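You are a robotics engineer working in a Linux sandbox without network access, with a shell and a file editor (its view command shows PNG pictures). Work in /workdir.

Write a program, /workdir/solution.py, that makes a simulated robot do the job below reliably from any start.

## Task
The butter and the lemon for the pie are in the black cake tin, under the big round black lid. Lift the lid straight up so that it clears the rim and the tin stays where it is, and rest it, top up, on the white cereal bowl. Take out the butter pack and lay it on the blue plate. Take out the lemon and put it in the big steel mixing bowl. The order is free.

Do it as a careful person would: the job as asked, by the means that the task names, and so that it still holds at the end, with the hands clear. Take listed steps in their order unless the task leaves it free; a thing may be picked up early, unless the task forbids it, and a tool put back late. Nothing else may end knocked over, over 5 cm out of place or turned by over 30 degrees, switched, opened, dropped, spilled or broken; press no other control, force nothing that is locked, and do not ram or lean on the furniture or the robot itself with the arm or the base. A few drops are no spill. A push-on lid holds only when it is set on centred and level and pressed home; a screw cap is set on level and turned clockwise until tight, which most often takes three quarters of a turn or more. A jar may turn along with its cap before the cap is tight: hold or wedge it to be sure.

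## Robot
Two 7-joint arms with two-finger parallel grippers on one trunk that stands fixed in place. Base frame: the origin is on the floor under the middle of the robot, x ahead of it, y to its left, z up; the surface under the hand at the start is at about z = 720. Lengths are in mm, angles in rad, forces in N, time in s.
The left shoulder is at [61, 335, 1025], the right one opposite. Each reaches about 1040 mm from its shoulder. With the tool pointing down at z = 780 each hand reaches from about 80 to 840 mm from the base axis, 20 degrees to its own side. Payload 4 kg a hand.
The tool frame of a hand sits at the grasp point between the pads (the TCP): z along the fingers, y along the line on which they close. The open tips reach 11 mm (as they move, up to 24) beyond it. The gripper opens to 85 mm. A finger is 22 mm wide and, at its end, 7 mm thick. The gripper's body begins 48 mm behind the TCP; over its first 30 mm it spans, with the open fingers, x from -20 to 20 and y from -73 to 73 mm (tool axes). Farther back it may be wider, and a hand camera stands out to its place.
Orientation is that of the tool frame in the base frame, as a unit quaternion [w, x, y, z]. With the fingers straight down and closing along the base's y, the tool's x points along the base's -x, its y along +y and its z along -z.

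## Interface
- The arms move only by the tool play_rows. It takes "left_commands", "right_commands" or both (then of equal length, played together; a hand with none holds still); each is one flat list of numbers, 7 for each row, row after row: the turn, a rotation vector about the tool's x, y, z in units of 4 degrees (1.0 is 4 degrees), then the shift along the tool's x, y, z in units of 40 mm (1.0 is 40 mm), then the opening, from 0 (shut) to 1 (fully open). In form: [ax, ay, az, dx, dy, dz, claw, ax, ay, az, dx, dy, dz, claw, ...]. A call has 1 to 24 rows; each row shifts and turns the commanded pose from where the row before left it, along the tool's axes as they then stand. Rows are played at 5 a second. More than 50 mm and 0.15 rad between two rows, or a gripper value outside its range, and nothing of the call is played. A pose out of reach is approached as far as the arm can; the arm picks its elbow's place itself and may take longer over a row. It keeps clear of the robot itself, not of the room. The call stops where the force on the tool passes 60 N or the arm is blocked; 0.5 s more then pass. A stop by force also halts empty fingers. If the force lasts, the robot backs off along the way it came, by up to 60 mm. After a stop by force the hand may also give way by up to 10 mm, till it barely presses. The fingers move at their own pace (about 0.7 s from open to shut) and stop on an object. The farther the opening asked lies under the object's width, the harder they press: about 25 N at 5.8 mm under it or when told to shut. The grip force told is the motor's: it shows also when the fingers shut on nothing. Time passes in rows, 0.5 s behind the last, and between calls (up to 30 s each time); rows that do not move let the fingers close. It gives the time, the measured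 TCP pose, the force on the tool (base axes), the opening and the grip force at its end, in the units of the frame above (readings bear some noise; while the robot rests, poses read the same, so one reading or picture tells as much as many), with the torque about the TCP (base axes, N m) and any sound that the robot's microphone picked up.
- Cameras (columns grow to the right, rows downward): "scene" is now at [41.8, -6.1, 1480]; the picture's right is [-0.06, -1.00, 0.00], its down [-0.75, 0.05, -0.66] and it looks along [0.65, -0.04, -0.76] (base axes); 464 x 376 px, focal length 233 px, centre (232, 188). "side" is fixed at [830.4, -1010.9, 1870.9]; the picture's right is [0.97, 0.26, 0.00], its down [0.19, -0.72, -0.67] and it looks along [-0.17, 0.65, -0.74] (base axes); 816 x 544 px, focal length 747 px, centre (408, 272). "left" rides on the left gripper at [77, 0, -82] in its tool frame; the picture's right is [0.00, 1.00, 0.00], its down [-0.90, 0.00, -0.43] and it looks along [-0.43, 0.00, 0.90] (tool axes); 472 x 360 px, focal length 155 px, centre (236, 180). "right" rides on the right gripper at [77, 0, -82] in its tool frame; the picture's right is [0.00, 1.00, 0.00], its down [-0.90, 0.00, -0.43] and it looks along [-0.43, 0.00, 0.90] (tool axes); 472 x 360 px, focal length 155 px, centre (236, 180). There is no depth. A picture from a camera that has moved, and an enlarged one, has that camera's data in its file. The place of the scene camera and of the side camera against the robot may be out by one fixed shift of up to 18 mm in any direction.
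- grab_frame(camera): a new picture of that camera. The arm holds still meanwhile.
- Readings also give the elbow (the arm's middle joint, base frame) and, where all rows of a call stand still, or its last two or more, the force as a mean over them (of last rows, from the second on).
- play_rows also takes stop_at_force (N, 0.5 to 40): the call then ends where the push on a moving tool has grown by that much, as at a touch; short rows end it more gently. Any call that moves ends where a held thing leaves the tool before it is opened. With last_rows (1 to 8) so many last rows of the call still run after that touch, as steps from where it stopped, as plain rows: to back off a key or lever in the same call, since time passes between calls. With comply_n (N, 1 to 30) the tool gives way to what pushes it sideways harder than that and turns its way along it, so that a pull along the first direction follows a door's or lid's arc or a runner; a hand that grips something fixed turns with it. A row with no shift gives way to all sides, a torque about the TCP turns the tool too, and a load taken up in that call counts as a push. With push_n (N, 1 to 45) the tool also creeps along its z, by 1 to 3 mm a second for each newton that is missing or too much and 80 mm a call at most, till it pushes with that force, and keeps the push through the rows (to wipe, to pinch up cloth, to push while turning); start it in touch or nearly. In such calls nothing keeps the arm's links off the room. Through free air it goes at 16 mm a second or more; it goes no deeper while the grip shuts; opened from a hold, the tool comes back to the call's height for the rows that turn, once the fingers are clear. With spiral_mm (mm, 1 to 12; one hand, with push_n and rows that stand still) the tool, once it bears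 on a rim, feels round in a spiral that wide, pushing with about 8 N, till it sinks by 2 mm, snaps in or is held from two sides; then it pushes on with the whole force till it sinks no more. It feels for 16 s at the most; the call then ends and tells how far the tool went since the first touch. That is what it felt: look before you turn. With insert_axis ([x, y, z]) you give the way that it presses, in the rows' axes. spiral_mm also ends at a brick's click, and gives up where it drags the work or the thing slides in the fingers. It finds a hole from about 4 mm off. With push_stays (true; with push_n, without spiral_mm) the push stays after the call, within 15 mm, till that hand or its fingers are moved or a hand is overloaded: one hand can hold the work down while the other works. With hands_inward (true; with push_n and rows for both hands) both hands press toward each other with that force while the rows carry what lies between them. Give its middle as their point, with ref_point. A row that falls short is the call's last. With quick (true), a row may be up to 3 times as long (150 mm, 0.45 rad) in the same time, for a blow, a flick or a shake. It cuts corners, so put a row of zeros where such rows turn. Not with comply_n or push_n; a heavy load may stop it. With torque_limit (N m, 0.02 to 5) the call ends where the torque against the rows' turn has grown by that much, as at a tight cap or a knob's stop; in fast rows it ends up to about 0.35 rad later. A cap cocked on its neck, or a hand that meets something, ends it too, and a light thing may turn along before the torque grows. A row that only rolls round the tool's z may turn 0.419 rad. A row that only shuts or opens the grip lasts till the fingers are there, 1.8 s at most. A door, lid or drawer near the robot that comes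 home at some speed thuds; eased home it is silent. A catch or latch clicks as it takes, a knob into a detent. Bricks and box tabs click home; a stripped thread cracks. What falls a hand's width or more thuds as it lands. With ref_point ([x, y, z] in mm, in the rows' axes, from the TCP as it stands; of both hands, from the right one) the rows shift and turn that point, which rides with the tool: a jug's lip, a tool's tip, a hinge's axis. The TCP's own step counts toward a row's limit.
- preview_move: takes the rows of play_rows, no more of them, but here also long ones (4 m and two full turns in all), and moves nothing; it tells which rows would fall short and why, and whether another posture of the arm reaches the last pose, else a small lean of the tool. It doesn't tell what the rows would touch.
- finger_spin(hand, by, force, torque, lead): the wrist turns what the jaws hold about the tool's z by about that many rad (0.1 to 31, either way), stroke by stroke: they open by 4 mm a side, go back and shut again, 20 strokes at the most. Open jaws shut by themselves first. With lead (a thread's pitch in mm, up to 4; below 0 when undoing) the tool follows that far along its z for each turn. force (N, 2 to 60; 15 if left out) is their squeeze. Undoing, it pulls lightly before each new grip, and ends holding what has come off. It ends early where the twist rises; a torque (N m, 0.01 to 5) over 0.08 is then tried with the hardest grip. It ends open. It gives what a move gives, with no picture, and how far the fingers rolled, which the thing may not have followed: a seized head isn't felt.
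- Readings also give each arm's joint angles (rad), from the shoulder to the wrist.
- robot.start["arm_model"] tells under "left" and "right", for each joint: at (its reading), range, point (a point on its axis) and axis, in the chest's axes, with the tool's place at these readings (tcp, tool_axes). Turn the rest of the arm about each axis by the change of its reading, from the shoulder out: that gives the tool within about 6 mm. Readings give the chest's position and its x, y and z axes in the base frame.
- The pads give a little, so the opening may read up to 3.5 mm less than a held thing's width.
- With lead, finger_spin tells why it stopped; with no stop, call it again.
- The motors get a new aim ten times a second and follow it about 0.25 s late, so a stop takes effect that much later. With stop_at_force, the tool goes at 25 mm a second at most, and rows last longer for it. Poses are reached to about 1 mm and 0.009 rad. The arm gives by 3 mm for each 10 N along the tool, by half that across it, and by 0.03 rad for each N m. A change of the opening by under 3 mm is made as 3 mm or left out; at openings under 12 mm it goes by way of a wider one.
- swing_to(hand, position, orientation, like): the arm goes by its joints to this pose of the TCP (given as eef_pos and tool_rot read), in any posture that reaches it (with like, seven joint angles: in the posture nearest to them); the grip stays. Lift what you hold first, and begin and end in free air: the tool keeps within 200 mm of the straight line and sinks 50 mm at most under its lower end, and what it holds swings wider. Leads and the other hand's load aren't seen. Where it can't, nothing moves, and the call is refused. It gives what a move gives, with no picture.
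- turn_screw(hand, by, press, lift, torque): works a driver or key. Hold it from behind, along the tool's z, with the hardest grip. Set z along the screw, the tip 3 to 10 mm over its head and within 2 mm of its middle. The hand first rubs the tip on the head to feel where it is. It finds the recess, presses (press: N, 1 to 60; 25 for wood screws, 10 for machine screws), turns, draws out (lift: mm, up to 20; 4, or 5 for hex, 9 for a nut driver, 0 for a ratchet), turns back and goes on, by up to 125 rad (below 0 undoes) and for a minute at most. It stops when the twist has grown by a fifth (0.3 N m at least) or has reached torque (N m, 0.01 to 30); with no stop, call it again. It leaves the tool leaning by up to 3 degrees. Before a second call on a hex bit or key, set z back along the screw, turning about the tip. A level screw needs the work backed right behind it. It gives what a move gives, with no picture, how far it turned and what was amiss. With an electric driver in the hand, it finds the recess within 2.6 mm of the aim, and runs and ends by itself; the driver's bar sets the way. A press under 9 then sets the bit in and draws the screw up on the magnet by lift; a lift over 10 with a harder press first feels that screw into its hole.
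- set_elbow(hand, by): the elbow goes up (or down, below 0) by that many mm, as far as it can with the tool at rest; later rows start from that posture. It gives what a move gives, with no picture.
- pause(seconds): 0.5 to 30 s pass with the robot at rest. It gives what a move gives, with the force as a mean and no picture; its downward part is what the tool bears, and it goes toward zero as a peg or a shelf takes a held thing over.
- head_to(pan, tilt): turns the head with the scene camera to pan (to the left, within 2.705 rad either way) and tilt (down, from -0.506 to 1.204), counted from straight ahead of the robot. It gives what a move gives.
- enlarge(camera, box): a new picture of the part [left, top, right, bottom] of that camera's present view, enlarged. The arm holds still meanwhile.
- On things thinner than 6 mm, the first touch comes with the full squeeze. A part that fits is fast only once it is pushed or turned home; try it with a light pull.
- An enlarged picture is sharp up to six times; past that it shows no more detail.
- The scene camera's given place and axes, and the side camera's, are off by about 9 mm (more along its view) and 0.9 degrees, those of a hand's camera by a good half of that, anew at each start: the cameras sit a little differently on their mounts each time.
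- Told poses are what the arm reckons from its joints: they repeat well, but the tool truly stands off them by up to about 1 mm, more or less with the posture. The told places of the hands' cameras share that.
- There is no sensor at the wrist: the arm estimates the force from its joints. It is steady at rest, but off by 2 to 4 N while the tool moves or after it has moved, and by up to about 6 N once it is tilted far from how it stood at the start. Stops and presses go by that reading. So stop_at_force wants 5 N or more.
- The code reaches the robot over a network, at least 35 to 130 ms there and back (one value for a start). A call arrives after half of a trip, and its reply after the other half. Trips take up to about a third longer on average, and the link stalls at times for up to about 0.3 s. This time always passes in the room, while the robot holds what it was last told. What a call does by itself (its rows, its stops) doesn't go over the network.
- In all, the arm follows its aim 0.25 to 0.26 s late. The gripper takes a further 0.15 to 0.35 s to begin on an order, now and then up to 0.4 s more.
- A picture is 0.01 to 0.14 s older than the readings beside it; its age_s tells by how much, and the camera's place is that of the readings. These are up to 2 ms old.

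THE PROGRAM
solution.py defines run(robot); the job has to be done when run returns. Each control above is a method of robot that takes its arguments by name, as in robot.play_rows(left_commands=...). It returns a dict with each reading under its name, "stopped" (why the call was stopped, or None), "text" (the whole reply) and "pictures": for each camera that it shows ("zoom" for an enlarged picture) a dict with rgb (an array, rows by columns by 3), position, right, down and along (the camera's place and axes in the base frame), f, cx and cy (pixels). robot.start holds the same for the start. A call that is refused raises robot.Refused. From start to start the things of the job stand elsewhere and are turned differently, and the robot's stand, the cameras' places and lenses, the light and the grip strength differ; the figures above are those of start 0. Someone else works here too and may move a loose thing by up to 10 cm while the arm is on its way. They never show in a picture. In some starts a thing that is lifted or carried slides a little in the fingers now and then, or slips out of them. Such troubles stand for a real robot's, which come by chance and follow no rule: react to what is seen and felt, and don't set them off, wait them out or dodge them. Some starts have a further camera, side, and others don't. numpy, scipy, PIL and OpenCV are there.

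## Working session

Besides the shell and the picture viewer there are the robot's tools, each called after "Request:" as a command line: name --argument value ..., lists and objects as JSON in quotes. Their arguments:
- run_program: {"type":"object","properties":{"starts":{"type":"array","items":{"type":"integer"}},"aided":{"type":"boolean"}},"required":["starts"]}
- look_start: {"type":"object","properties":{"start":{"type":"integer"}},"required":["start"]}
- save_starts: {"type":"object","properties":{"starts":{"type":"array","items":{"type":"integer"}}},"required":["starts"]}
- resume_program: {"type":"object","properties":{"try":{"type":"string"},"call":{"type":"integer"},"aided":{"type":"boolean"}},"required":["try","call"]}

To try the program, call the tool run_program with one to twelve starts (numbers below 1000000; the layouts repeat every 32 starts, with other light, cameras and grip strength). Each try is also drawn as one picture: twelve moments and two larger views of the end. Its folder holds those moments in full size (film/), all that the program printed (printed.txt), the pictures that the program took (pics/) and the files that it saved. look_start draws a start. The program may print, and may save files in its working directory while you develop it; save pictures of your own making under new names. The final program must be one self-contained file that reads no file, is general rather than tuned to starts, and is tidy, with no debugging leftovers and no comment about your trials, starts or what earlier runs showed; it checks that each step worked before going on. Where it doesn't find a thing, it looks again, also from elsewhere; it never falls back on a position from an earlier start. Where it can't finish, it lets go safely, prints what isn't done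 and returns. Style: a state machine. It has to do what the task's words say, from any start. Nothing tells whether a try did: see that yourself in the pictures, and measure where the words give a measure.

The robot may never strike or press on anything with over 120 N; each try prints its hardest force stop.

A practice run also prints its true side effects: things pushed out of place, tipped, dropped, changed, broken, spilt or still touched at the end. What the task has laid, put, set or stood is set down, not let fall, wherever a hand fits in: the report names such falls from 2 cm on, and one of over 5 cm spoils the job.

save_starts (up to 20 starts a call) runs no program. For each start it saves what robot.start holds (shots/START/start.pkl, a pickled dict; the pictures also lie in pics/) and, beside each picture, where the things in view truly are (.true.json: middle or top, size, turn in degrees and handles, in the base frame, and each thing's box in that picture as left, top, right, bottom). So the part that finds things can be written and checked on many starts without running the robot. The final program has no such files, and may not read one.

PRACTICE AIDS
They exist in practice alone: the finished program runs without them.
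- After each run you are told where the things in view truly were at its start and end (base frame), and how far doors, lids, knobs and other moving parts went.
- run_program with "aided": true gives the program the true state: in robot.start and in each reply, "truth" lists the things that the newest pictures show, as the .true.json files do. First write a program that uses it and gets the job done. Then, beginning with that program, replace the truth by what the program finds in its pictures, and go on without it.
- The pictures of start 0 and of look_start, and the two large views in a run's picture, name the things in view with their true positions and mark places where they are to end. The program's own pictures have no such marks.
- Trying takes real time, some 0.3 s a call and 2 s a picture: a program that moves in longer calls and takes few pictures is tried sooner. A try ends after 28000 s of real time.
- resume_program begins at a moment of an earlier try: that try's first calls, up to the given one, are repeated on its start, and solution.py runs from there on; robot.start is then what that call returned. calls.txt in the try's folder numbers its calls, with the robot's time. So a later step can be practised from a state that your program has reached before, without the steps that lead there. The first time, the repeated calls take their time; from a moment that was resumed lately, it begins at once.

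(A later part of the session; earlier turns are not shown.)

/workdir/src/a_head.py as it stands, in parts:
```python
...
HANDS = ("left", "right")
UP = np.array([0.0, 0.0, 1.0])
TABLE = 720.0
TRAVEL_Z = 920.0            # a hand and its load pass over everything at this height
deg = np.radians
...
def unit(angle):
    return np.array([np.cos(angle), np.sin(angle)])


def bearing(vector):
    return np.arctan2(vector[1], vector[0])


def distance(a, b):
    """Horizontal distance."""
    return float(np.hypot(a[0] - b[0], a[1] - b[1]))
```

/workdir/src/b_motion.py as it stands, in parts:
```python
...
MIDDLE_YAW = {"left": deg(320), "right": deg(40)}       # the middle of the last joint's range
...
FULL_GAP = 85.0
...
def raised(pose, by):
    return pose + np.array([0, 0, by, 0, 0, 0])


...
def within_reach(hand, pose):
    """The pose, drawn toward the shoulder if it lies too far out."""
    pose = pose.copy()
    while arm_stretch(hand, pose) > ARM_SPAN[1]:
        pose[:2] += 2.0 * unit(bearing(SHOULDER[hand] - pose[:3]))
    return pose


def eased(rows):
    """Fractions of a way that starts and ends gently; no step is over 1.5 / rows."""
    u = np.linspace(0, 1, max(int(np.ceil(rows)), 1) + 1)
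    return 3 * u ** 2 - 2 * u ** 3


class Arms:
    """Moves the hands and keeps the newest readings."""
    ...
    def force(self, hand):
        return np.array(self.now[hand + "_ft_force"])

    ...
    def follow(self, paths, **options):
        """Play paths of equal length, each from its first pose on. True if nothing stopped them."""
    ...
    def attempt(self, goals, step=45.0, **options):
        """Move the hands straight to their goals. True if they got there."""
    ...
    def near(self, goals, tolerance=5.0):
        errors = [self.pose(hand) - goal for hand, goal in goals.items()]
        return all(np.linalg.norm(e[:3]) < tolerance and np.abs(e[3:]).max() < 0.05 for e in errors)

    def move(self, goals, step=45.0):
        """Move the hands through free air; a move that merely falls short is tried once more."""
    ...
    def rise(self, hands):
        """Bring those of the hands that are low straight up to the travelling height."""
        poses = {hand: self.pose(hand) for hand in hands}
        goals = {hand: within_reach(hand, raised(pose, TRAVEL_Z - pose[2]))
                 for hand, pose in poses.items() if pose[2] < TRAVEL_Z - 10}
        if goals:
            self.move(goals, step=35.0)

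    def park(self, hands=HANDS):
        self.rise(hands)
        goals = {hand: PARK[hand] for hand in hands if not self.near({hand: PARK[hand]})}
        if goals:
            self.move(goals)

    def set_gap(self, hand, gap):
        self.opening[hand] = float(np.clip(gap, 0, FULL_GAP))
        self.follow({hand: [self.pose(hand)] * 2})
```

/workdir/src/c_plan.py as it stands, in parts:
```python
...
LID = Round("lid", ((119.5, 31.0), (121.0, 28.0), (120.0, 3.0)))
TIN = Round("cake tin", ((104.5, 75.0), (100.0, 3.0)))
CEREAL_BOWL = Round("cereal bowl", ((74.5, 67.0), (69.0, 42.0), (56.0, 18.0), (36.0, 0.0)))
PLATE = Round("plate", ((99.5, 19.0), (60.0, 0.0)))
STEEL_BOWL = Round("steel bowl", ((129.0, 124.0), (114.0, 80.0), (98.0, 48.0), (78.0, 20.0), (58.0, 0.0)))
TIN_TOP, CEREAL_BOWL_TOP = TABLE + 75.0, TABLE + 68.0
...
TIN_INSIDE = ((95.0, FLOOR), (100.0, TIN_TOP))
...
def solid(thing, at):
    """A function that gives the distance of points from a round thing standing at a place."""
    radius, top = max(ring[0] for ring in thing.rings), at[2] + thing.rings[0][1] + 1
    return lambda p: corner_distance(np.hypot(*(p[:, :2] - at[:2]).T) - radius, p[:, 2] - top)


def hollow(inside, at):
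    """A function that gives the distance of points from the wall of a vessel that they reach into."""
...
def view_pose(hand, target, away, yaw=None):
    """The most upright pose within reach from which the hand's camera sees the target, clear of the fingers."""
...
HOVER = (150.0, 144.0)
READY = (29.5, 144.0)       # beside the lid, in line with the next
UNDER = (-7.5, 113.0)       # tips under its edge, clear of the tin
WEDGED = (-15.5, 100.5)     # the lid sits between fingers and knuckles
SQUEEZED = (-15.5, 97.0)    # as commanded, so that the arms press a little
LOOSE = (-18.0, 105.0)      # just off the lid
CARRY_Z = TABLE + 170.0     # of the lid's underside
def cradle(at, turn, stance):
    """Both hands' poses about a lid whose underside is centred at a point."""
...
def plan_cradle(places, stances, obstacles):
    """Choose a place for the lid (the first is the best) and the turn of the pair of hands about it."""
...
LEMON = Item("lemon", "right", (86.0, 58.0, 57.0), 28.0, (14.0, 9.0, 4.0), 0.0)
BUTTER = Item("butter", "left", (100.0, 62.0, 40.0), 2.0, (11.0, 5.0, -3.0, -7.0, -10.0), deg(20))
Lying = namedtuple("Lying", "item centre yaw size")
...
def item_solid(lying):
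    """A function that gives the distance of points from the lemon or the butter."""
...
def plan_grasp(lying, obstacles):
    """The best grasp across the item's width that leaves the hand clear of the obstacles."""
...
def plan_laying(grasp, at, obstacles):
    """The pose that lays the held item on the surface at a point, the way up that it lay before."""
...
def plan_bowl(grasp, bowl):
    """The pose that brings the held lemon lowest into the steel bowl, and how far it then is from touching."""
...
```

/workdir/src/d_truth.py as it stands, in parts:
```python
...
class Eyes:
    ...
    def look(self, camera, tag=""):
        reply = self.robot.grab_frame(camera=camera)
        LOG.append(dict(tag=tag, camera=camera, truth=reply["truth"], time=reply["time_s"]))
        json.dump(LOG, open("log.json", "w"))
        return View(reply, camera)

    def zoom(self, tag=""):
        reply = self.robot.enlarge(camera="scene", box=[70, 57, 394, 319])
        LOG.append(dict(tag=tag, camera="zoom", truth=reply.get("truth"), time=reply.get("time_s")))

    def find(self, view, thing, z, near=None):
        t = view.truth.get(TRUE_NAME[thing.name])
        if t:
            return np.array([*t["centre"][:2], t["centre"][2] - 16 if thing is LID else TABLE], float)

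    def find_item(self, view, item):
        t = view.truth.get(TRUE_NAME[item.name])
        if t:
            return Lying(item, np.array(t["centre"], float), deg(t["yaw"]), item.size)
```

```bash
cd /workdir && python3 - <<'E'
s=open('src/d_truth.py').read()
s=s.replace('''        if t:
            return Lying(item, np.array(t["centre"], float), deg(t["yaw"]), item.size)
''','''        if t:
            if "corners" in t:
                c = np.array(t["corners"])
                yaw = bearing(max((a - b for a in c for b in c), key=np.linalg.norm))
            else:
                yaw = deg(t["yaw"])
            return Lying(item, np.array(t["centre"], float), yaw, item.size)
''')
open('src/d_truth.py','w').write(s)
E
cat > src/e_job0.py <<'E'
# ---------------------------------------------------------------- the job

def brief(t):
    return "%s%s%s" % (t["name"][:6], [int(v) for v in t["centre"]], "/%d" % t["tilt"] if t.get("tilt") else "")


class Job:
    def __init__(self, robot):
        self.robot, self.arms, self.eyes = robot, Arms(robot), Eyes(robot)
        self.place = {}
        self.lying = {}
        self.hold = None
        self.grasp = None

    def note(self, tag, hands=HANDS, names=()):
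        a = self.arms
        print(tag, *["%s %s F%s g%.1f/%.0f" % (h[0], np.round(a.pose(h)[:3]).astype(int).tolist(), np.round(a.force(h)).astype(int).tolist(), a.gap(h), a.now[h + "_finger_force"]) for h in hands],
              *[brief(t) for t in a.now["truth"] if t["name"][:4] in names], a.now["stopped"] or "")

    def obstacles(self, *but):
        return [solid(thing, at) for thing, at in self.place.items() if thing not in but]

    def survey(self):
        self.arms.park()
        self.robot.head_to(pan=0.0, tilt=0.95)
        view = self.eyes.look("scene", "survey")
        self.eyes.zoom("survey")
        for thing in (LID, TIN, CEREAL_BOWL, PLATE, STEEL_BOWL):
            self.place[thing] = self.eyes.find(view, thing, TABLE)
        if self.place[TIN] is None:
            self.place[TIN] = self.place[LID] - 75 * UP
        return self.calibrate

    def calibrate(self):
        for hand in HANDS:
            for turn, away in ((-50, 200), (0, 320), (50, 200))[::1 if hand == "left" else -1]:
                self.arms.move({hand: view_pose(hand, self.place[LID] + 32 * UP, away, MIDDLE_YAW[hand] + deg(turn))})
                self.place[LID] = self.eyes.find(self.eyes.look(hand, "calib"), LID, TIN_TOP)
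            self.arms.park([hand])
        return self.take_lid

    def cradle_to(self, at, turn, stance, step=45.0, **options):
        goal = np.array([*at, turn, *stance])
        way = goal - self.hold
        length = np.linalg.norm(way[:3] + way[4] * UP) + abs(way[5]) + 150 * abs(way[3])
        states = [self.hold + s * way for s in eased(1.5 * max(length / step, abs(way[3]) / 0.1))]
        self.hold = goal
        return self.arms.follow({hand: [cradle(s[:3], s[3], s[4:])[hand] for s in states] for hand in HANDS}, **options)

    def take_lid(self):
        at = self.place[LID]
        for stance in (HOVER, HOVER, READY):
            turn = plan_cradle([at], [UNDER], self.obstacles(LID, TIN))[1]
            if stance is READY or not self.arms.near(cradle(at, turn, stance)):
                self.arms.move(cradle(at, turn, stance))
                at = [self.eyes.find(self.eyes.look(hand, "lid%d" % stance[0]), LID, TIN_TOP) for hand in HANDS][0]
        self.place[TIN] = at - 75 * UP
        self.arms.move(cradle(at, turn, READY))
        self.arms.attempt(cradle(at, turn, UNDER), step=10)
        self.hold = np.array([*at, turn, *UNDER])
        self.cradle_to(at, turn, (18, 113), 6)
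        self.cradle_to(at, turn, (40, 97), 7)
        self.cradle_to(np.array([*at[:2], CARRY_Z]), turn, SQUEEZED, 15)
        self.note("lifted turn %d" % np.degrees(turn), names=("pail", "cake"))
        for hand in HANDS:
            self.eyes.look(hand, "lifted")
        return self.place_lid

    def place_lid(self):
        view = self.eyes.look("scene", "lifted")
        self.eyes.zoom("lifted")
        for k in range(2):
            bowl = self.eyes.find(view, CEREAL_BOWL, TABLE)
            if bowl is not None:
                self.place[CEREAL_BOWL] = bowl
            bowl = self.place[CEREAL_BOWL]
            away = np.array([*unit(bearing(bowl - self.place[TIN])), 0])
            at, turn = plan_cradle([bowl + 68 * UP + k * away for k in (0, 4, 8, 12, 16)], [WEDGED, LOOSE], self.obstacles(LID, CEREAL_BOWL))
            self.cradle_to(np.array([*at[:2], CARRY_Z]), turn, SQUEEZED, 30)
            if k == 0:
                view = self.eyes.look("scene", "over bowl")
                self.eyes.zoom("over bowl")
        self.note("over bowl turn %d" % np.degrees(turn), names=("pail", "cere"))
        self.cradle_to(at + 10 * UP, turn, SQUEEZED, 20)
        self.cradle_to(at - 2 * UP, turn, SQUEEZED, 4, stop_at_force=12)
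        self.note("down", names=("pail", "cere"))
        self.cradle_to(at, turn, LOOSE, 4)
        for hand in HANDS:
            self.eyes.look(hand, "loose")
        self.cradle_to(at, turn, READY, 14)
        self.arms.move(cradle(at, turn, HOVER))
        self.place[LID] = [self.eyes.find(self.eyes.look(hand, "placed"), LID, TIN_TOP) for hand in HANDS][0]
        self.note("placed", names=("pail", "cere", "cake"))
        self.arms.park()
        self.eyes.look("scene", "open")
        self.eyes.zoom("open")
        return self.lemon

    def see_items(self, hand, tag):
        view = self.eyes.look(hand, tag)
        tin = self.eyes.find(view, TIN, TABLE)
        if tin is not None:
            self.place[TIN] = tin
        for item in (LEMON, BUTTER):
            lying = self.eyes.find_item(view, item)
            if lying:
                self.lying[item] = lying

    def plan(self, item):
        others = [item_solid(lying) for other, lying in self.lying.items() if other is not item]
        return plan_grasp(self.lying[item], [hollow(TIN_INSIDE, self.place[TIN])] + self.obstacles(TIN, PLATE) + others)

    def take(self, item, first=True):
        hand, arms = item.hand, self.arms
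        if first:
            arms.move({hand: view_pose(hand, self.place[TIN] + 30 * UP, 250, deg(90) if item is LEMON else deg(360))})
            self.see_items(hand, "tin view")
        for _ in range(3):
            grasp = self.plan(item)
            arms.opening[hand] = grasp.gap
            arms.move({hand: raised(grasp.pose, 100)})
            self.see_items(hand, "hover " + item.name)
            if distance(grasp.lying.centre, self.lying[item].centre) < 3:
                break
        arms.attempt({hand: grasp.pose}, step=20, stop_at_force=12)
        self.note("at %s %s firm %d" % (item.name, np.round(np.degrees(grasp.pose[3:])), grasp.firm), [hand], ("lemo", "butt", "cake"))
        arms.set_gap(hand, 0)
        self.note("shut", [hand], ("lemo", "butt"))
        self.grasp = grasp

    def lemon(self):
        hand, arms = "right", self.arms
        self.take(LEMON)
        arms.rise([hand])
        self.eyes.look(hand, "held lemon")
        for _ in range(3):
            bowl = self.place[STEEL_BOWL]
            pose, gap, room = plan_bowl(self.grasp, bowl)
            arms.move({hand: within_reach(hand, raised(pose, TRAVEL_Z - pose[2]))})
            self.place[STEEL_BOWL] = self.eyes.find(self.eyes.look(hand, "over steel"), STEEL_BOWL, TABLE)
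            if distance(bowl, self.place[STEEL_BOWL]) < 4:
                break
        self.note("over steel lean %d gap %d room %d" % (np.degrees(np.hypot(*pose[4:])), gap, room), [hand], ("lemo", "stee"))
        arms.move({hand: raised(pose, 15)}, step=25)
        arms.attempt({hand: raised(pose, -min(gap, 3) - 2)}, step=10, stop_at_force=6)
        self.note("in steel", [hand], ("lemo", "stee"))
        arms.set_gap(hand, arms.gap(hand) + 14)
        self.note("open", [hand], ("lemo", "stee"))
        arms.rise([hand])
        self.eyes.look(hand, "lemon put")
        self.note("left it", [hand], ("lemo", "stee"))
        self.lying.pop(LEMON)
        arms.opening[hand] = FULL_GAP
        arms.park([hand])
        return self.butter

    def butter(self):
        hand, arms = "left", self.arms
        self.take(BUTTER)
        if not self.grasp.firm:
            way = np.array([*(self.place[TIN] - self.grasp.lying.centre)[:2], 0, 0, 0, 0])
            pose = arms.pose(hand)
            arms.move({hand: raised(pose, 6)}, step=10)
            arms.move({hand: raised(pose + way, 6)}, step=15)
            arms.attempt({hand: raised(pose + way, -2)}, step=10, stop_at_force=6)
            arms.set_gap(hand, FULL_GAP)
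            self.note("shifted", [hand], ("butt", "cake"))
            arms.move({hand: raised(arms.pose(hand), 90)}, step=25)
            self.see_items(hand, "shifted")
            self.take(BUTTER, False)
        arms.rise([hand])
        self.eyes.look(hand, "held butter")
        for _ in range(3):
            plate = self.place[PLATE]
            pose = plan_laying(self.grasp, plate + 9 * UP, self.obstacles(PLATE))
            arms.move({hand: within_reach(hand, raised(pose, TRAVEL_Z - pose[2]))})
            self.place[PLATE] = self.eyes.find(self.eyes.look(hand, "over plate"), PLATE, TABLE)
            if distance(plate, self.place[PLATE]) < 4:
                break
        arms.move({hand: raised(pose, 20)}, step=25)
        arms.attempt({hand: raised(pose, -8)}, step=10, stop_at_force=6)
        self.note("on plate %s" % np.round(np.degrees(pose[3:])), [hand], ("butt", "side"))
        arms.set_gap(hand, FULL_GAP)
        arms.rise([hand])
        self.eyes.look(hand, "butter put")
        self.note("left it", [hand], ("butt", "side"))
        arms.park([hand])
        self.eyes.look("scene", "end")
        self.eyes.zoom("end")


def run(robot):
    state = Job(robot).survey
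    try:
        while state:
            state = state()
    except Trouble as trouble:
        print("TROUBLE", state.__name__, trouble)
E
cat src/a_head.py src/b_motion.py src/c_plan.py src/d_truth.py src/e_job0.py > solution.py && python3 -c "import solution"
```

```text
(no output)
```

Request:
run_program --starts '[0]' --aided true

```text
start 0: the program crashed; ended at 4 s after 3 calls; force stops 0; side effects: none; picture: runs/011_start0/film.png
truly, at the start (base frame, mm): pail lid middle [500.0, 50.0, 811.0], turned -90.0 degrees; cereal bowl middle [432.0, -266.0, 754.0], turned 70.0 degrees; side plate middle [740.0, 142.0, 730.0], turned 175.0 degrees; steel mixing bowl middle [884.0, -215.0, 782.0], turned -134.0 degrees; cake tin middle [500.0, 50.0, 757.0], turned -90.0 degrees
truly, at the end (base frame, mm): pail lid middle [500.0, 50.0, 811.0], turned -90.0 degrees; cereal bowl middle [432.0, -266.0, 754.0], turned 70.0 degrees; side plate middle [740.0, 142.0, 730.0], turned 175.0 degrees; steel mixing bowl middle [884.0, -215.0, 782.0], turned -134.0 degrees
Traceback (most recent call last):
  File "solution.py", line 653, in run
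    state = state()
  File "solution.py", line 483, in survey
    view = self.eyes.look("scene", "survey")
  File "solution.py", line 436, in look
    LOG.append(dict(tag=tag, camera=camera, truth=reply["truth"], time=reply["time_s"]))
                                                                       ~~~~~^^^^^^^^^^
KeyError: 'time_s'
```

```bash
cd /workdir && sed -i 's/, time=reply\["time_s"\]//; s/, time=reply.get("time_s")//' src/d_truth.py && cat src/a_head.py src/b_motion.py src/c_plan.py src/d_truth.py src/e_job0.py > solution.py
```

```text
(no output)
```

Request:
run_program --starts '[0]' --aided true

```text
start 0: the program ran to its end; ended at 159 s after 98 calls; force stops 0; side effects: butter broken; picture: runs/012_start0/film.png
truly, at the start (base frame, mm): pail lid middle [500.0, 50.0, 811.0], turned -90.0 degrees; cereal bowl middle [432.0, -266.0, 754.0], turned 70.0 degrees; side plate middle [740.0, 142.0, 730.0], turned 175.0 degrees; steel mixing bowl middle [884.0, -215.0, 782.0], turned -134.0 degrees; cake tin middle [500.0, 50.0, 757.0], turned -90.0 degrees
truly, at the end (base frame, mm): pail lid middle [433.0, -267.0, 804.0], turned -90.0 degrees; cereal bowl middle [432.0, -266.0, 754.0], turned 70.0 degrees; butter pack middle [740.0, 142.0, 746.0], turned -20.0 degrees; side plate middle [740.0, 142.0, 730.0], turned 175.0 degrees; lemon middle [898.0, -220.0, 752.0]; steel mixing bowl middle [884.0, -215.0, 782.0], turned -134.0 degrees
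lifted turn 0 l [501, 151, 874] F[1, 6, -2] g85.2/0 r [501, -50, 873] F[0, -5, -3] g85.2/1 pail l[501, 50, 905] cake t[500, 50, 757] 
over bowl turn 0 l [434, -166, 876] F[0, 5, 0] g85.2/1 r [434, -366, 874] F[1, -5, -2] g85.2/0 pail l[434, -266, 907] cereal[432, -266, 754] 
down l [434, -166, 773] F[1, 6, 1] g85.6/0 r [434, -367, 772] F[0, -7, 4] g85.6/1 pail l[434, -267, 804] cereal[432, -266, 754] 
placed l [431, -122, 938] F[1, 1, -1] g85.2/0 r [432, -409, 938] F[-1, -1, -2] g85.2/0 pail l[433, -267, 804] cereal[432, -266, 754] cake t[500, 50, 757] 
at lemon [ 90.  -0. -20.] firm 1 r [496, -2, 758] F[0, 1, 0] g80.0/0 butter[500, 90, 744] lemon[497, -4, 752] cake t[500, 50, 757] 
shut r [497, -2, 759] F[0, 1, 2] g52.4/24 butter[500, 90, 744] lemon[497, -4, 752] 
over steel lean 17 gap 0 room 16 r [850, -221, 919] F[0, 2, -4] g52.0/23 lemon[853, -222, 912] steel [884, -215, 782] 
in steel r [875, -216, 764] F[0, 1, 1] g52.0/24 lemon[878, -217, 757] steel [884, -215, 782] stopped in row 3 (right hand): the force on the tool changed by as much as was asked; the commanded pose now lies on the row's line, as far along as the tool got
open r [874, -216, 762] F[1, 1, -1] g66.0/0 lemon[905, -214, 754] steel [884, -215, 782] 
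left it r [851, -220, 921] F[0, 0, -1] g66.0/0 lemon[898, -220, 752] steel [884, -215, 782] 
at butter [360.   0.  -0.] firm 0 l [500, 90, 772] F[0, 1, 0] g76.4/0 butter[500, 90, 744] lemon[898, -220, 752] cake t[500, 50, 757] 
shut l [501, 90, 774] F[0, 1, 3] g55.2/22 butter[500, 89, 744] lemon[898, -220, 752] 
shifted l [500, 50, 773] F[0, 0, 0] g85.2/0 butter[500, 50, 744] cake t[500, 50, 757] 
at butter [360.  20.  -0.] firm 1 l [498, 51, 751] F[-1, 0, 0] g85.2/0 butter[500, 50, 744] lemon[898, -220, 752] cake t[500, 50, 757] 
shut l [498, 50, 751] F[-1, 0, 2] g53.6/22 butter[500, 50, 744] lemon[898, -220, 752] 
on plate [340.  19.  -7.] l [738, 143, 754] F[0, 0, -1] g53.6/22 butter[741, 142, 746] side p[740, 142, 730] stopped in row 5 (left hand): the force on the tool changed by as much as was asked; the commanded pose now lies on the row's line, as far along as the tool got
left it l [738, 143, 921] F[-1, 0, 0] g85.2/0 butter[740, 142, 746] side p[740, 142, 730]
```

```bash
cd /workdir && ls runs/012_start0 && cat runs/012_start0/calls.txt | tr '\n' ';' | cut -c1-2600
```

```text
calls.txt
film
film.png
log.json
pics
printed.txt
solution.py
1 2.8 s play_rows;2 4.0 s head_to;3 4.2 s grab_frame;4 4.3 s enlarge;5 7.3 s play_rows;6 7.5 s grab_frame;7 10.1 s play_rows;8 10.2 s grab_frame;9 12.8 s play_rows;10 13.0 s grab_frame;11 16.4 s play_rows;12 19.7 s play_rows;13 23.5 s play_rows;14 23.6 s grab_frame;15 26.3 s play_rows;16 26.4 s grab_frame;17 29.0 s play_rows;18 29.1 s grab_frame;19 32.6 s play_rows;20 35.8 s play_rows;21 39.6 s play_rows;22 39.7 s grab_frame;23 39.9 s grab_frame;24 41.6 s play_rows;25 41.7 s grab_frame;26 41.8 s grab_frame;27 42.7 s play_rows;28 44.9 s play_rows;29 47.0 s play_rows;30 49.4 s play_rows;31 50.8 s play_rows;32 50.9 s grab_frame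;33 51.0 s grab_frame;34 51.2 s grab_frame;35 51.3 s enlarge;36 55.5 s play_rows;37 55.7 s grab_frame;38 55.8 s enlarge;39 56.8 s play_rows;40 58.8 s play_rows;41 60.4 s play_rows;42 61.9 s play_rows;43 62.0 s grab_frame;44 62.1 s grab_frame;45 64.7 s play_rows;46 66.4 s play_rows;47 66.5 s grab_frame;48 66.7 s grab_frame;49 71.1 s play_rows;50 71.3 s grab_frame;51 71.5 s enlarge;52 75.3 s play_rows;53 75.5 s grab_frame;54 77.1 s play_rows;55 77.2 s grab_frame;56 81.9 s play_rows;57 83.6 s play_rows;58 85.7 s play_rows;59 85.8 s grab_frame;60 91.8 s play_rows;61 91.9 s grab_frame;62 94.3 s play_rows;63 96.1 s play_rows;64 97.3 s play_rows;65 99.4 s play_rows;66 99.5 s grab_frame;67 103.1 s play_rows;68 106.3 s play_rows;69 110.3 s play_rows;70 113.3 s play_rows;71 113.5 s grab_frame;72 115.6 s play_rows;73 115.7 s grab_frame;74 120.4 s play_rows;75 122.5 s play_rows;76 123.3 s play_rows;77 124.9 s play_rows;78 125.9 s play_rows;79 128.3 s play_rows;80 130.2 s play_rows;81 130.3 s grab_frame;82 132.0 s play_rows;83 132.2 s grab_frame;84 136.9 s play_rows;85 138.9 s play_rows;86 141.1 s play_rows;87 141.2 s grab_frame;88 143.8 s play_rows;89 144.0 s grab_frame;90 146.7 s play_rows;91 148.9 s play_rows;92 150.3 s play_rows;93 152.6 s play_rows;94 152.7 s grab_frame;95 155.9 s play_rows;96 159.0 s play_rows;97 159.1 s grab_frame;98 159.2 s enlarge;
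```

View /workdir/runs/012_start0/film.png

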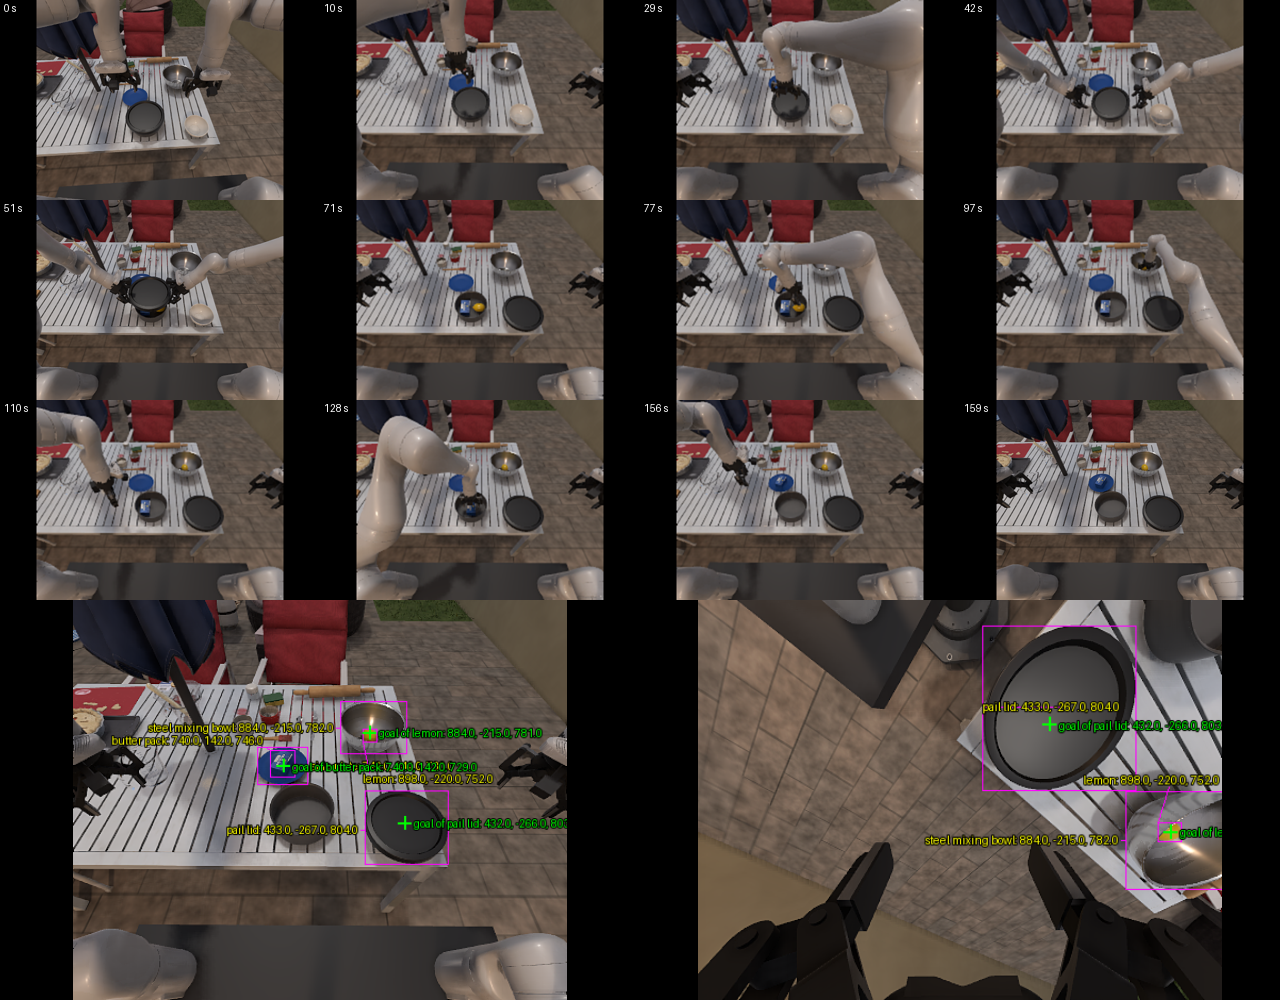

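```bash
cd /workdir && cat > ex.py <<'E'

def run(robot):
    a=Arms(robot); h='left'
    def rep(tag):
        print(tag,a.gap(h),a.now[h+'_finger_force'],a.force(h),[(t['centre'],t['size']) for t in a.now['truth'] if t['name'][:4]=='butt'])
    for g in (64,63,62,61,60.5,60,59.5,59):
        a.set_gap(h,70); a.set_gap(h,g); rep(g)
        a.now=robot.pause(seconds=1); rep('  later')
    print(a.now['text'])
    a.attempt({h:raised(a.pose(h),20)},step=10); rep('up')
    a.attempt({h:raised(a.pose(h),-20)},step=10); rep('down')
    a.set_gap(h,76); rep('open')
E
cat src/a_head.py src/b_motion.py src/c_plan.py ex.py > solution.py
```

```text
(no output)
```

Request:
resume_program --try "012_start0" --call 75 --aided true

```text
start 0: the program ran to its end; ended at 160 s after 27 calls; force stops 0; side effects: butter broken; picture: runs/013_start0/film.png
truly, at the start (base frame, mm): pail lid middle [500.0, 50.0, 811.0], turned -90.0 degrees; cereal bowl middle [432.0, -266.0, 754.0], turned 70.0 degrees; side plate middle [740.0, 142.0, 730.0], turned 175.0 degrees; steel mixing bowl middle [884.0, -215.0, 782.0], turned -134.0 degrees; cake tin middle [500.0, 50.0, 757.0], turned -90.0 degrees
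truly, at the end (base frame, mm): pail lid middle [433.0, -267.0, 804.0], turned -90.0 degrees; cereal bowl middle [432.0, -266.0, 754.0], turned 70.0 degrees; butter pack middle [500.0, 90.0, 744.0], turned 0.0 degrees; side plate middle [740.0, 142.0, 730.0], turned 175.0 degrees; lemon middle [898.0, -220.0, 752.0]; steel mixing bowl middle [884.0, -215.0, 782.0], turned -134.0 degrees; cake tin middle [500.0, 50.0, 757.0], turned -90.0 degrees; pastry brush middle [910.0, 220.0, 726.0], turned -87.0 degrees
64 63.6 0.1 [-0.3  0.7  0.1] []
  later 63.6 0.1 [-0.4  0.7  0.1] []
63 62.8 0.0 [-0.3  0.6  0. ] []
  later 62.8 0.0 [-0.6  0.8  0.2] []
62 61.6 0.0 [-0.4  0.5  0.1] []
  later 61.6 0.1 [-0.3  0.5  0. ] []
61 60.8 0.2 [-0.5  0.9  0.1] []
  later 60.8 0.0 [-0.4  1.1  0.3] []
60.5 60.8 0.1 [-0.4  1.   0.2] []
  later 60.8 0.1 [-0.6  1.1  0.4] []
60 59.6 0.1 [-0.3  0.9  0.6] []
  later 59.6 0.0 [-0.4  1.   0.4] []
59.5 59.6 0.0 [-0.3  1.   0.4] []
  later 59.6 0.0 [-0.6  1.1  0.5] []
59 58.8 0.0 [-0.4  0.9  0.4] []
  later 58.8 0.1 [-0.4  0.9  0.4] []
time_s: 156.7
left_eef_pos: [500.0, 90.3, 772.4]
left_tool_rot: [0.0, 1.0, -0.001, 0.001]
left_ft_force: [-0.4, 0.9, 0.4]
left_mean force: [-0.38, 0.95, 0.43]
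left_ft_torque: [-0.15, -0.06, -0.25]
left_finger_gap: 58.8
left_finger_force: 0.1
left_joint angles: [0.641, 0.792, 0.232, 1.66, -0.251, 0.717, -0.284]
left_elbow: [304.0, 154.9, 1318.9]
right_eef_pos: [350.4, -422.2, 1057.6]
right_tool_rot: [0.002, 0.421, 0.907, 0.004]
right_ft_force: [-0.6, 1.0, -2.4]
right_mean force: [-0.56, 1.2, -2.55]
right_ft_torque: [-0.17, -0.12, 0.05]
right_finger_gap: 85.2
right_finger_force: 0.1
right_joint angles: [-1.508, 0.066, -1.236, 1.801, 0.059, 1.312, 2.531]
right_elbow: [52.0, -352.1, 1444.8]
chest position: [-0.0, -0.1, 1024.7]
chest axes: [[1.0, 0.0, 0.0], [0.0, 1.0, 0.0], [0.0, 0.0, 1.0]]
head pan, tilt: [0.0, 0.949]
up 58.8 0.0 [ 0.4  0.3 -0.8] []
down 58.8 0.0 [-0.5  0.9 -0.2] []
open 76.8 0.0 [-0.6  0.8 -0.2] []
```

```bash
cd /workdir && printf 'def run(robot):\n    print([(t["name"],t["centre"],t.get("size")) for t in robot.start.get("truth",[]) if t["name"][:4] in ("butt","lemo")])\n' > solution.py
```

```text
(no output)
```

Request:
resume_program --try "012_start0" --call 75 --aided true

```text
start 0: the program ran to its end; ended at 123 s after 0 calls; force stops 0; side effects: butter broken; butter is still touched; picture: runs/014_start0/film.png
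truly, at the start (base frame, mm): pail lid middle [500.0, 50.0, 811.0], turned -90.0 degrees; cereal bowl middle [432.0, -266.0, 754.0], turned 70.0 degrees; side plate middle [740.0, 142.0, 730.0], turned 175.0 degrees; steel mixing bowl middle [884.0, -215.0, 782.0], turned -134.0 degrees; cake tin middle [500.0, 50.0, 757.0], turned -90.0 degrees
truly, at the end (base frame, mm): pail lid middle [433.0, -267.0, 804.0], turned -90.0 degrees; cereal bowl middle [432.0, -266.0, 754.0], turned 70.0 degrees; butter pack middle [500.0, 89.0, 744.0], turned 0.0 degrees; side plate middle [740.0, 142.0, 730.0], turned 175.0 degrees; lemon middle [898.0, -220.0, 752.0]; steel mixing bowl middle [884.0, -215.0, 782.0], turned -134.0 degrees; cake tin middle [500.0, 50.0, 757.0], turned -90.0 degrees; pastry brush middle [910.0, 220.0, 726.0], turned -87.0 degrees
[]
```

Request:
resume_program --try "012_start0" --call 55 --aided true

```text
start 0: the program ran to its end; ended at 77 s after 0 calls; force stops 0; side effects: none; picture: runs/015_start0/film.png
truly, at the start (base frame, mm): pail lid middle [500.0, 50.0, 811.0], turned -90.0 degrees; cereal bowl middle [432.0, -266.0, 754.0], turned 70.0 degrees; side plate middle [740.0, 142.0, 730.0], turned 175.0 degrees; steel mixing bowl middle [884.0, -215.0, 782.0], turned -134.0 degrees; cake tin middle [500.0, 50.0, 757.0], turned -90.0 degrees
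truly, at the end (base frame, mm): pail lid middle [433.0, -267.0, 804.0], turned -90.0 degrees; cereal bowl middle [432.0, -266.0, 754.0], turned 70.0 degrees; butter pack middle [500.0, 90.0, 744.0], turned 0.0 degrees; side plate middle [740.0, 142.0, 730.0], turned 175.0 degrees; lemon middle [497.0, -4.0, 752.0]; steel mixing bowl middle [884.0, -215.0, 782.0], turned -134.0 degrees; cake tin middle [500.0, 50.0, 757.0], turned -90.0 degrees
[('butter pack', [500.0, 90.0, 744.0], [100.0, 62.0, 40.0]), ('lemon', [497.0, -4.0, 752.0], None)]
```

```bash
cd /workdir && cat > ex.py <<'E'

def run(robot):
    a=Arms(robot); h='left'
    def rep(tag):
        print(tag,a.gap(h),a.now[h+'_finger_force'],a.force(h))
    rep('start')
    for g in (64,63,62,61,60):
        a.set_gap(h,70); a.set_gap(h,g); rep(g)
        a.now=robot.pause(seconds=1); rep('  later')
    a.attempt({h:raised(a.pose(h),20)},step=10); rep('up')
    print([(t['centre'],t['size']) for t in robot.grab_frame(camera=h)['truth'] if t['name'][:4]=='butt'])
    a.attempt({h:raised(a.pose(h),-20)},step=10); rep('down')
    a.set_gap(h,76); rep('open')
E
cat src/a_head.py src/b_motion.py src/c_plan.py ex.py > solution.py
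```

```text
(no output)
```

Request:
resume_program --try "012_start0" --call 74 --aided true

```text
start 0: the program ran to its end; ended at 145 s after 19 calls; force stops 0; side effects: none; picture: runs/016_start0/film.png
truly, at the start (base frame, mm): pail lid middle [500.0, 50.0, 811.0], turned -90.0 degrees; cereal bowl middle [432.0, -266.0, 754.0], turned 70.0 degrees; side plate middle [740.0, 142.0, 730.0], turned 175.0 degrees; steel mixing bowl middle [884.0, -215.0, 782.0], turned -134.0 degrees; cake tin middle [500.0, 50.0, 757.0], turned -90.0 degrees
truly, at the end (base frame, mm): pail lid middle [433.0, -267.0, 804.0], turned -90.0 degrees; butter pack middle [500.0, 90.0, 744.0], turned 0.0 degrees; side plate middle [740.0, 142.0, 730.0], turned 175.0 degrees; lemon middle [898.0, -220.0, 752.0]; steel mixing bowl middle [884.0, -215.0, 782.0], turned -134.0 degrees; cake tin middle [500.0, 50.0, 757.0], turned -90.0 degrees; pastry brush middle [910.0, 220.0, 726.0], turned -87.0 degrees
start 76.4 0.1 [ 0.2  0.9 -0.4]
64 64.4 0.1 [-0.2  0.7 -0.1]
  later 64.4 0.0 [-0.3  0.5 -0.1]
63 63.2 0.1 [-0.4  0.5  0. ]
  later 63.2 0.0 [-0.2  0.6 -0.1]
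62 62.4 0.7 [-0.2  0.1  0. ]
  later 62.4 0.6 [-0.2  0.   0.1]
61 62.0 0.7 [-0.5  0.5  0.1]
  later 62.0 0.7 [-0.3  0.3  0. ]
60 61.2 3.4 [-0.5  0.6  0.1]
  later 61.2 3.3 [-0.4  0.5  0.2]
up 61.2 3.4 [-0.6  0.  -3.5]
[([500.0, 91.0, 764.0], [100.0, 62.0, 40.0])]
down 61.2 3.2 [ 0.1  1.1 -2.7]
open 76.0 0.0 [-0.1  1.2 -1. ]
```

```bash
cd /workdir && cat > ex.py <<'E'

def run(robot):
    a=Arms(robot); h='left'
    def rep(tag):
        print(tag,a.gap(h),a.now[h+'_finger_force'],a.force(h))
    for g in (60,59.5,59,58.5,58,62,61,60):
        a.set_gap(h,70); a.set_gap(h,g); rep(g)
    a.set_gap(h,76); rep('open')
E
cat src/a_head.py src/b_motion.py src/c_plan.py ex.py > solution.py
```

```text
(no output)
```

Request:
resume_program --try "012_start0" --call 74 --aided true

```text
start 0: the program ran to its end; ended at 143 s after 17 calls; force stops 0; side effects: none; picture: runs/017_start0/film.png
truly, at the start (base frame, mm): pail lid middle [500.0, 50.0, 811.0], turned -90.0 degrees; cereal bowl middle [432.0, -266.0, 754.0], turned 70.0 degrees; side plate middle [740.0, 142.0, 730.0], turned 175.0 degrees; steel mixing bowl middle [884.0, -215.0, 782.0], turned -134.0 degrees; cake tin middle [500.0, 50.0, 757.0], turned -90.0 degrees
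truly, at the end (base frame, mm): pail lid middle [433.0, -267.0, 804.0], turned -90.0 degrees; cereal bowl middle [432.0, -266.0, 754.0], turned 70.0 degrees; butter pack middle [500.0, 90.0, 744.0], turned 0.0 degrees; side plate middle [740.0, 142.0, 730.0], turned 175.0 degrees; lemon middle [898.0, -220.0, 752.0]; steel mixing bowl middle [884.0, -215.0, 782.0], turned -134.0 degrees; cake tin middle [500.0, 50.0, 757.0], turned -90.0 degrees; pastry brush middle [910.0, 220.0, 726.0], turned -87.0 degrees
60 60.8 9.0 [-0.7  1.   2.7]
59.5 61.2 4.1 [-0.3  0.7  0.3]
59 60.8 3.9 [-0.5  0.9  0.1]
58.5 60.4 6.6 [-0.3  0.9  0.3]
58 60.0 9.9 [-0.3  1.3  0.6]
62 62.0 0.0 [-0.4  0.8 -0.1]
61 61.6 1.1 [-0.5  0.7 -0.3]
60 60.0 0.3 [-0.7  0.8 -0.2]
open 76.0 0.0 [-0.7  0.4 -0.2]
```

```bash
cd /workdir && cat > ex.py <<'E'

def run(robot):
    a=Arms(robot); h='left'
    def rep(tag):
        print(tag,a.gap(h),a.now[h+'_finger_force'],a.force(h)[2],end=' | ')
    for w,g in [(70,60)]*6+[(64,60)]*6+[(64,59)]*5+[(64,61)]*2+[(64,58)]*3+[(64,61),(64,60),(64,57),(64,61),(64,60)]:
        a.set_gap(h,w); w=a.gap(h); a.set_gap(h,g); rep('%s>%s'%(w,g))
    a.set_gap(h,76); rep('open')
E
cat src/a_head.py src/b_motion.py src/c_plan.py ex.py > solution.py
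```

```text
(no output)
```

Request:
resume_program --try "012_start0" --call 74 --aided true

```text
start 0: the program ran to its end; ended at 191 s after 55 calls; force stops 0; side effects: none; picture: runs/018_start0/film.png
truly, at the start (base frame, mm): pail lid middle [500.0, 50.0, 811.0], turned -90.0 degrees; cereal bowl middle [432.0, -266.0, 754.0], turned 70.0 degrees; side plate middle [740.0, 142.0, 730.0], turned 175.0 degrees; steel mixing bowl middle [884.0, -215.0, 782.0], turned -134.0 degrees; cake tin middle [500.0, 50.0, 757.0], turned -90.0 degrees
truly, at the end (base frame, mm): pail lid middle [433.0, -267.0, 804.0], turned -90.0 degrees; cereal bowl middle [432.0, -266.0, 754.0], turned 70.0 degrees; butter pack middle [500.0, 90.0, 744.0], turned 0.0 degrees; side plate middle [740.0, 142.0, 730.0], turned 175.0 degrees; lemon middle [898.0, -220.0, 752.0]; steel mixing bowl middle [884.0, -215.0, 782.0], turned -134.0 degrees; cake tin middle [500.0, 50.0, 757.0], turned -90.0 degrees; pastry brush middle [910.0, 220.0, 726.0], turned -87.0 degrees
70.4>60 60.8 9.0 2.7 | 70.4>60 60.4 9.6 -0.2 | 70.4>60 60.4 0.3 -0.1 | 70.4>60 60.4 0.0 -0.3 | 70.4>60 60.4 0.1 -0.5 | 70.4>60 60.4 0.0 -0.4 | 64.4>60 60.4 0.0 -0.1 | 64.4>60 60.4 0.0 -0.2 | 64.4>60 60.4 0.0 0.0 | 64.4>60 60.4 0.0 -0.3 | 64.4>60 60.4 0.1 -0.4 | 64.4>60 60.4 0.0 -0.3 | 64.4>59 62.8 0.1 -0.2 | 64.0>59 59.2 0.7 -0.3 | 64.4>59 59.6 0.5 -0.3 | 64.4>59 59.6 0.0 -0.2 | 64.4>59 59.6 0.0 -0.3 | 64.4>61 61.6 0.2 -0.2 | 64.4>61 61.6 0.1 -0.4 | 64.4>58 66.8 0.8 -0.3 | 64.4>58 58.8 0.3 -0.3 | 63.6>58 58.4 1.9 -0.4 | 64.4>61 61.6 0.0 -0.4 | 64.4>60 60.4 0.1 -0.3 | 64.4>57 56.8 0.0 -0.5 | 64.0>61 61.2 0.1 -0.4 | 64.0>60 60.0 0.1 -0.5 | open 76.0 0.0 -0.4 |
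```

```bash
cd /workdir && cat > ex.py <<'E'

def run(robot):
    a=Arms(robot); h='left'
    def rep(tag):
        print(tag,a.gap(h),a.now[h+'_finger_force'],end=' | ')
    def wait(n,s=0.5):
        for _ in range(n):
            a.now=robot.pause(seconds=s); rep('.')
        print(a.pose(h)[:3])
    for w,g in [(65,61.5)]*3+[(64.5,61)]*3+[(64,60.5)]*3+[(63.5,60)]*3:
        a.set_gap(h,w); w=a.gap(h); a.set_gap(h,g); rep('%s>%s'%(w,g)); wait(3)
    wait(4,3)
    a.set_gap(h,76); rep('open')
    robot.enlarge(camera=h,box=[136,120,336,272])
E
cat src/a_head.py src/b_motion.py src/c_plan.py ex.py > solution.py
```

```text
(no output)
```

Request:
resume_program --try "012_start0" --call 74 --aided true

```text
start 0: the program ran to its end; ended at 209 s after 66 calls; force stops 0; side effects: none; picture: runs/019_start0/film.png
truly, at the start (base frame, mm): pail lid middle [500.0, 50.0, 811.0], turned -90.0 degrees; cereal bowl middle [432.0, -266.0, 754.0], turned 70.0 degrees; side plate middle [740.0, 142.0, 730.0], turned 175.0 degrees; steel mixing bowl middle [884.0, -215.0, 782.0], turned -134.0 degrees; cake tin middle [500.0, 50.0, 757.0], turned -90.0 degrees
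truly, at the end (base frame, mm): pail lid middle [433.0, -267.0, 804.0], turned -90.0 degrees; cereal bowl middle [432.0, -266.0, 754.0], turned 70.0 degrees; butter pack middle [500.0, 90.0, 744.0], turned 0.0 degrees; side plate middle [740.0, 142.0, 730.0], turned 175.0 degrees; lemon middle [898.0, -220.0, 752.0]; steel mixing bowl middle [884.0, -215.0, 782.0], turned -134.0 degrees; cake tin middle [500.0, 50.0, 757.0], turned -90.0 degrees; pastry brush middle [910.0, 220.0, 726.0], turned -87.0 degrees
65.2>61.5 62.0 1.1 | . 62.0 0.9 | . 62.0 1.7 | . 62.0 1.3 | [500.   90.3 772.4]
64.8>61.5 62.0 0.5 | . 62.0 0.5 | . 62.0 0.4 | . 62.0 0.6 | [500.1  90.3 772.2]
64.8>61.5 62.0 0.2 | . 62.0 0.2 | . 62.0 0.2 | . 62.0 0.1 | [500.1  90.3 772.1]
65.2>61 61.6 1.4 | . 61.6 1.5 | . 61.6 1.7 | . 61.6 1.4 | [500.1  90.3 772.2]
64.8>61 62.0 0.3 | . 62.0 0.7 | . 62.0 0.3 | . 62.0 0.0 | [500.1  90.3 772.2]
64.8>61 61.6 1.5 | . 61.6 2.2 | . 61.6 1.6 | . 61.6 1.4 | [500.1  90.3 772.2]
64.4>60.5 61.6 1.7 | . 61.6 1.6 | . 61.6 2.1 | . 61.6 2.0 | [500.1  90.3 772.3]
64.4>60.5 61.6 2.4 | . 61.6 2.3 | . 61.6 2.5 | . 61.6 2.0 | [500.1  90.3 772.3]
64.4>60.5 61.6 2.5 | . 61.6 2.4 | . 61.6 2.5 | . 61.6 2.4 | [500.1  90.2 772.4]
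64.4>60 60.8 8.7 | . 59.6 0.2 | . 60.4 1.5 | . 60.4 0.3 | [500.   90.1 772. ]
64.4>60 60.4 0.5 | . 60.4 0.2 | . 60.4 0.1 | . 60.4 0.3 | [500.   90.1 771.9]
63.6>60 60.4 0.1 | . 60.4 0.0 | . 60.4 0.1 | . 60.4 0.1 | [500.   90.1 771.9]
. 60.4 0.0 | . 60.4 0.0 | . 60.4 0.0 | . 60.4 0.1 | [500.   90.1 771.9]
open 76.4 0.1 |
```

```bash
cd /workdir && cat > ex.py <<'E'

def run(robot):
    a=Arms(robot); h='left'
    def rep(tag,look=False):
        print(tag,a.gap(h),a.now[h+'_finger_force'],a.force(h)[2],[(t['centre'],t['tilt']) for t in robot.grab_frame(camera=h)['truth'] if t['name'][:4]=='butt'] if look else '',a.now['stopped'] or '',end=' | ')
    p0=a.pose(h)
    for g in (61.5,61,60.7,60.4,60.2):
        a.set_gap(h,g+4); a.set_gap(h,g); rep(g)
        a.now=robot.pause(seconds=1); rep('.')
        a.attempt({h:raised(p0,12)},step=8); rep('up',True)
        for k in range(2):
            a.attempt({h:raised(p0,12)+[0,-35,0,0,0,0]},step=45);a.attempt({h:raised(p0,12)},step=45)
        rep('moved',True)
        a.attempt({h:p0},step=8); a.set_gap(h,70); print()
    a.set_gap(h,76); rep('open')
E
cat src/a_head.py src/b_motion.py src/c_plan.py ex.py > solution.py
```

```text
(no output)
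```

Request:
resume_program --try "012_start0" --call 74 --aided true

```text
start 0: the program ran to its end; ended at 188 s after 61 calls; force stops 0; side effects: none; picture: runs/020_start0/film.png
truly, at the start (base frame, mm): pail lid middle [500.0, 50.0, 811.0], turned -90.0 degrees; cereal bowl middle [432.0, -266.0, 754.0], turned 70.0 degrees; side plate middle [740.0, 142.0, 730.0], turned 175.0 degrees; steel mixing bowl middle [884.0, -215.0, 782.0], turned -134.0 degrees; cake tin middle [500.0, 50.0, 757.0], turned -90.0 degrees
truly, at the end (base frame, mm): pail lid middle [433.0, -267.0, 804.0], turned -90.0 degrees; butter pack middle [497.0, 74.0, 744.0], turned -1.0 degrees; side plate middle [740.0, 142.0, 730.0], turned 175.0 degrees; lemon middle [898.0, -220.0, 752.0]; steel mixing bowl middle [884.0, -215.0, 782.0], turned -134.0 degrees; cake tin middle [500.0, 50.0, 757.0], turned -90.0 degrees; pastry brush middle [910.0, 220.0, 726.0], turned -87.0 degrees
61.5 62.0 1.1 0.2   | . 62.0 0.9 0.0   | up 61.2 0.0 -1.5 [([500.0, 90.0, 744.0], 0)]  | moved 61.2 0.1 -0.9 [([500.0, 90.0, 744.0], 0)]  | 
61 61.2 0.3 -0.7   | . 61.2 0.3 -0.8   | up 62.0 2.4 2.8 [([500.0, 90.0, 744.0], 0)]  | moved 60.8 0.0 -0.5 [([499.0, 61.0, 744.0], 0)]  | 
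60.7 61.2 0.4 1.8   | . 61.2 0.8 1.8   | up 62.4 3.2 8.9 [([502.0, 71.0, 743.0], 0)]  | moved 60.8 0.0 -0.6 [([499.0, 65.0, 744.0], 0)]  | 
60.4 61.2 1.7 3.1   | . 61.2 1.8 2.9   | up 62.0 2.3 8.4 [([500.0, 76.0, 743.0], 0)]  | moved 60.8 0.1 -0.1 [([497.0, 67.0, 744.0], 0)]  | 
60.2 60.4 0.5 2.6   | . 60.4 0.8 2.5   | up 61.6 3.6 11.3 [([496.0, 72.0, 743.0], 0)]  | moved 59.2 0.2 0.1 [([496.0, 72.0, 744.0], 0)]  | 
open 76.0 0.2 -1.0   |
```

```bash
cd /workdir && cat > ex.py <<'E'

def run(robot):
    a=Arms(robot); h='left'
    def rep(tag,look=False):
        t=[(t['centre'],t['tilt']) for t in robot.grab_frame(camera=h)['truth'] if t['name'][:4]=='butt'] if look else ''
        print(tag,a.gap(h),a.now[h+'_finger_force'],a.force(h)[2],t,a.now['stopped'] or '',end=' | ')
        return t
    p0=a.pose(h)
    for g in (61,60.7,60.4,60.2,60):
        a.set_gap(h,g+4); a.set_gap(h,g); rep(g)
        a.now=robot.pause(seconds=1); rep('.')
        a.attempt({h:raised(p0,12)},step=8); t=rep('up',True)
        if t[0][0][2]>750:
            for k in range(2):
                a.attempt({h:raised(p0,12)+[0,-35,0,0,0,0]},step=45);a.attempt({h:raised(p0,12)},step=45)
            t=rep('moved',True)
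        if t[0][0][2]<750: a.set_gap(h,76)
        a.attempt({h:p0},step=8); a.set_gap(h,70); print()
    a.set_gap(h,76); rep('open')
E
cat src/a_head.py src/b_motion.py src/c_plan.py ex.py > solution.py
```

```text
(no output)
```

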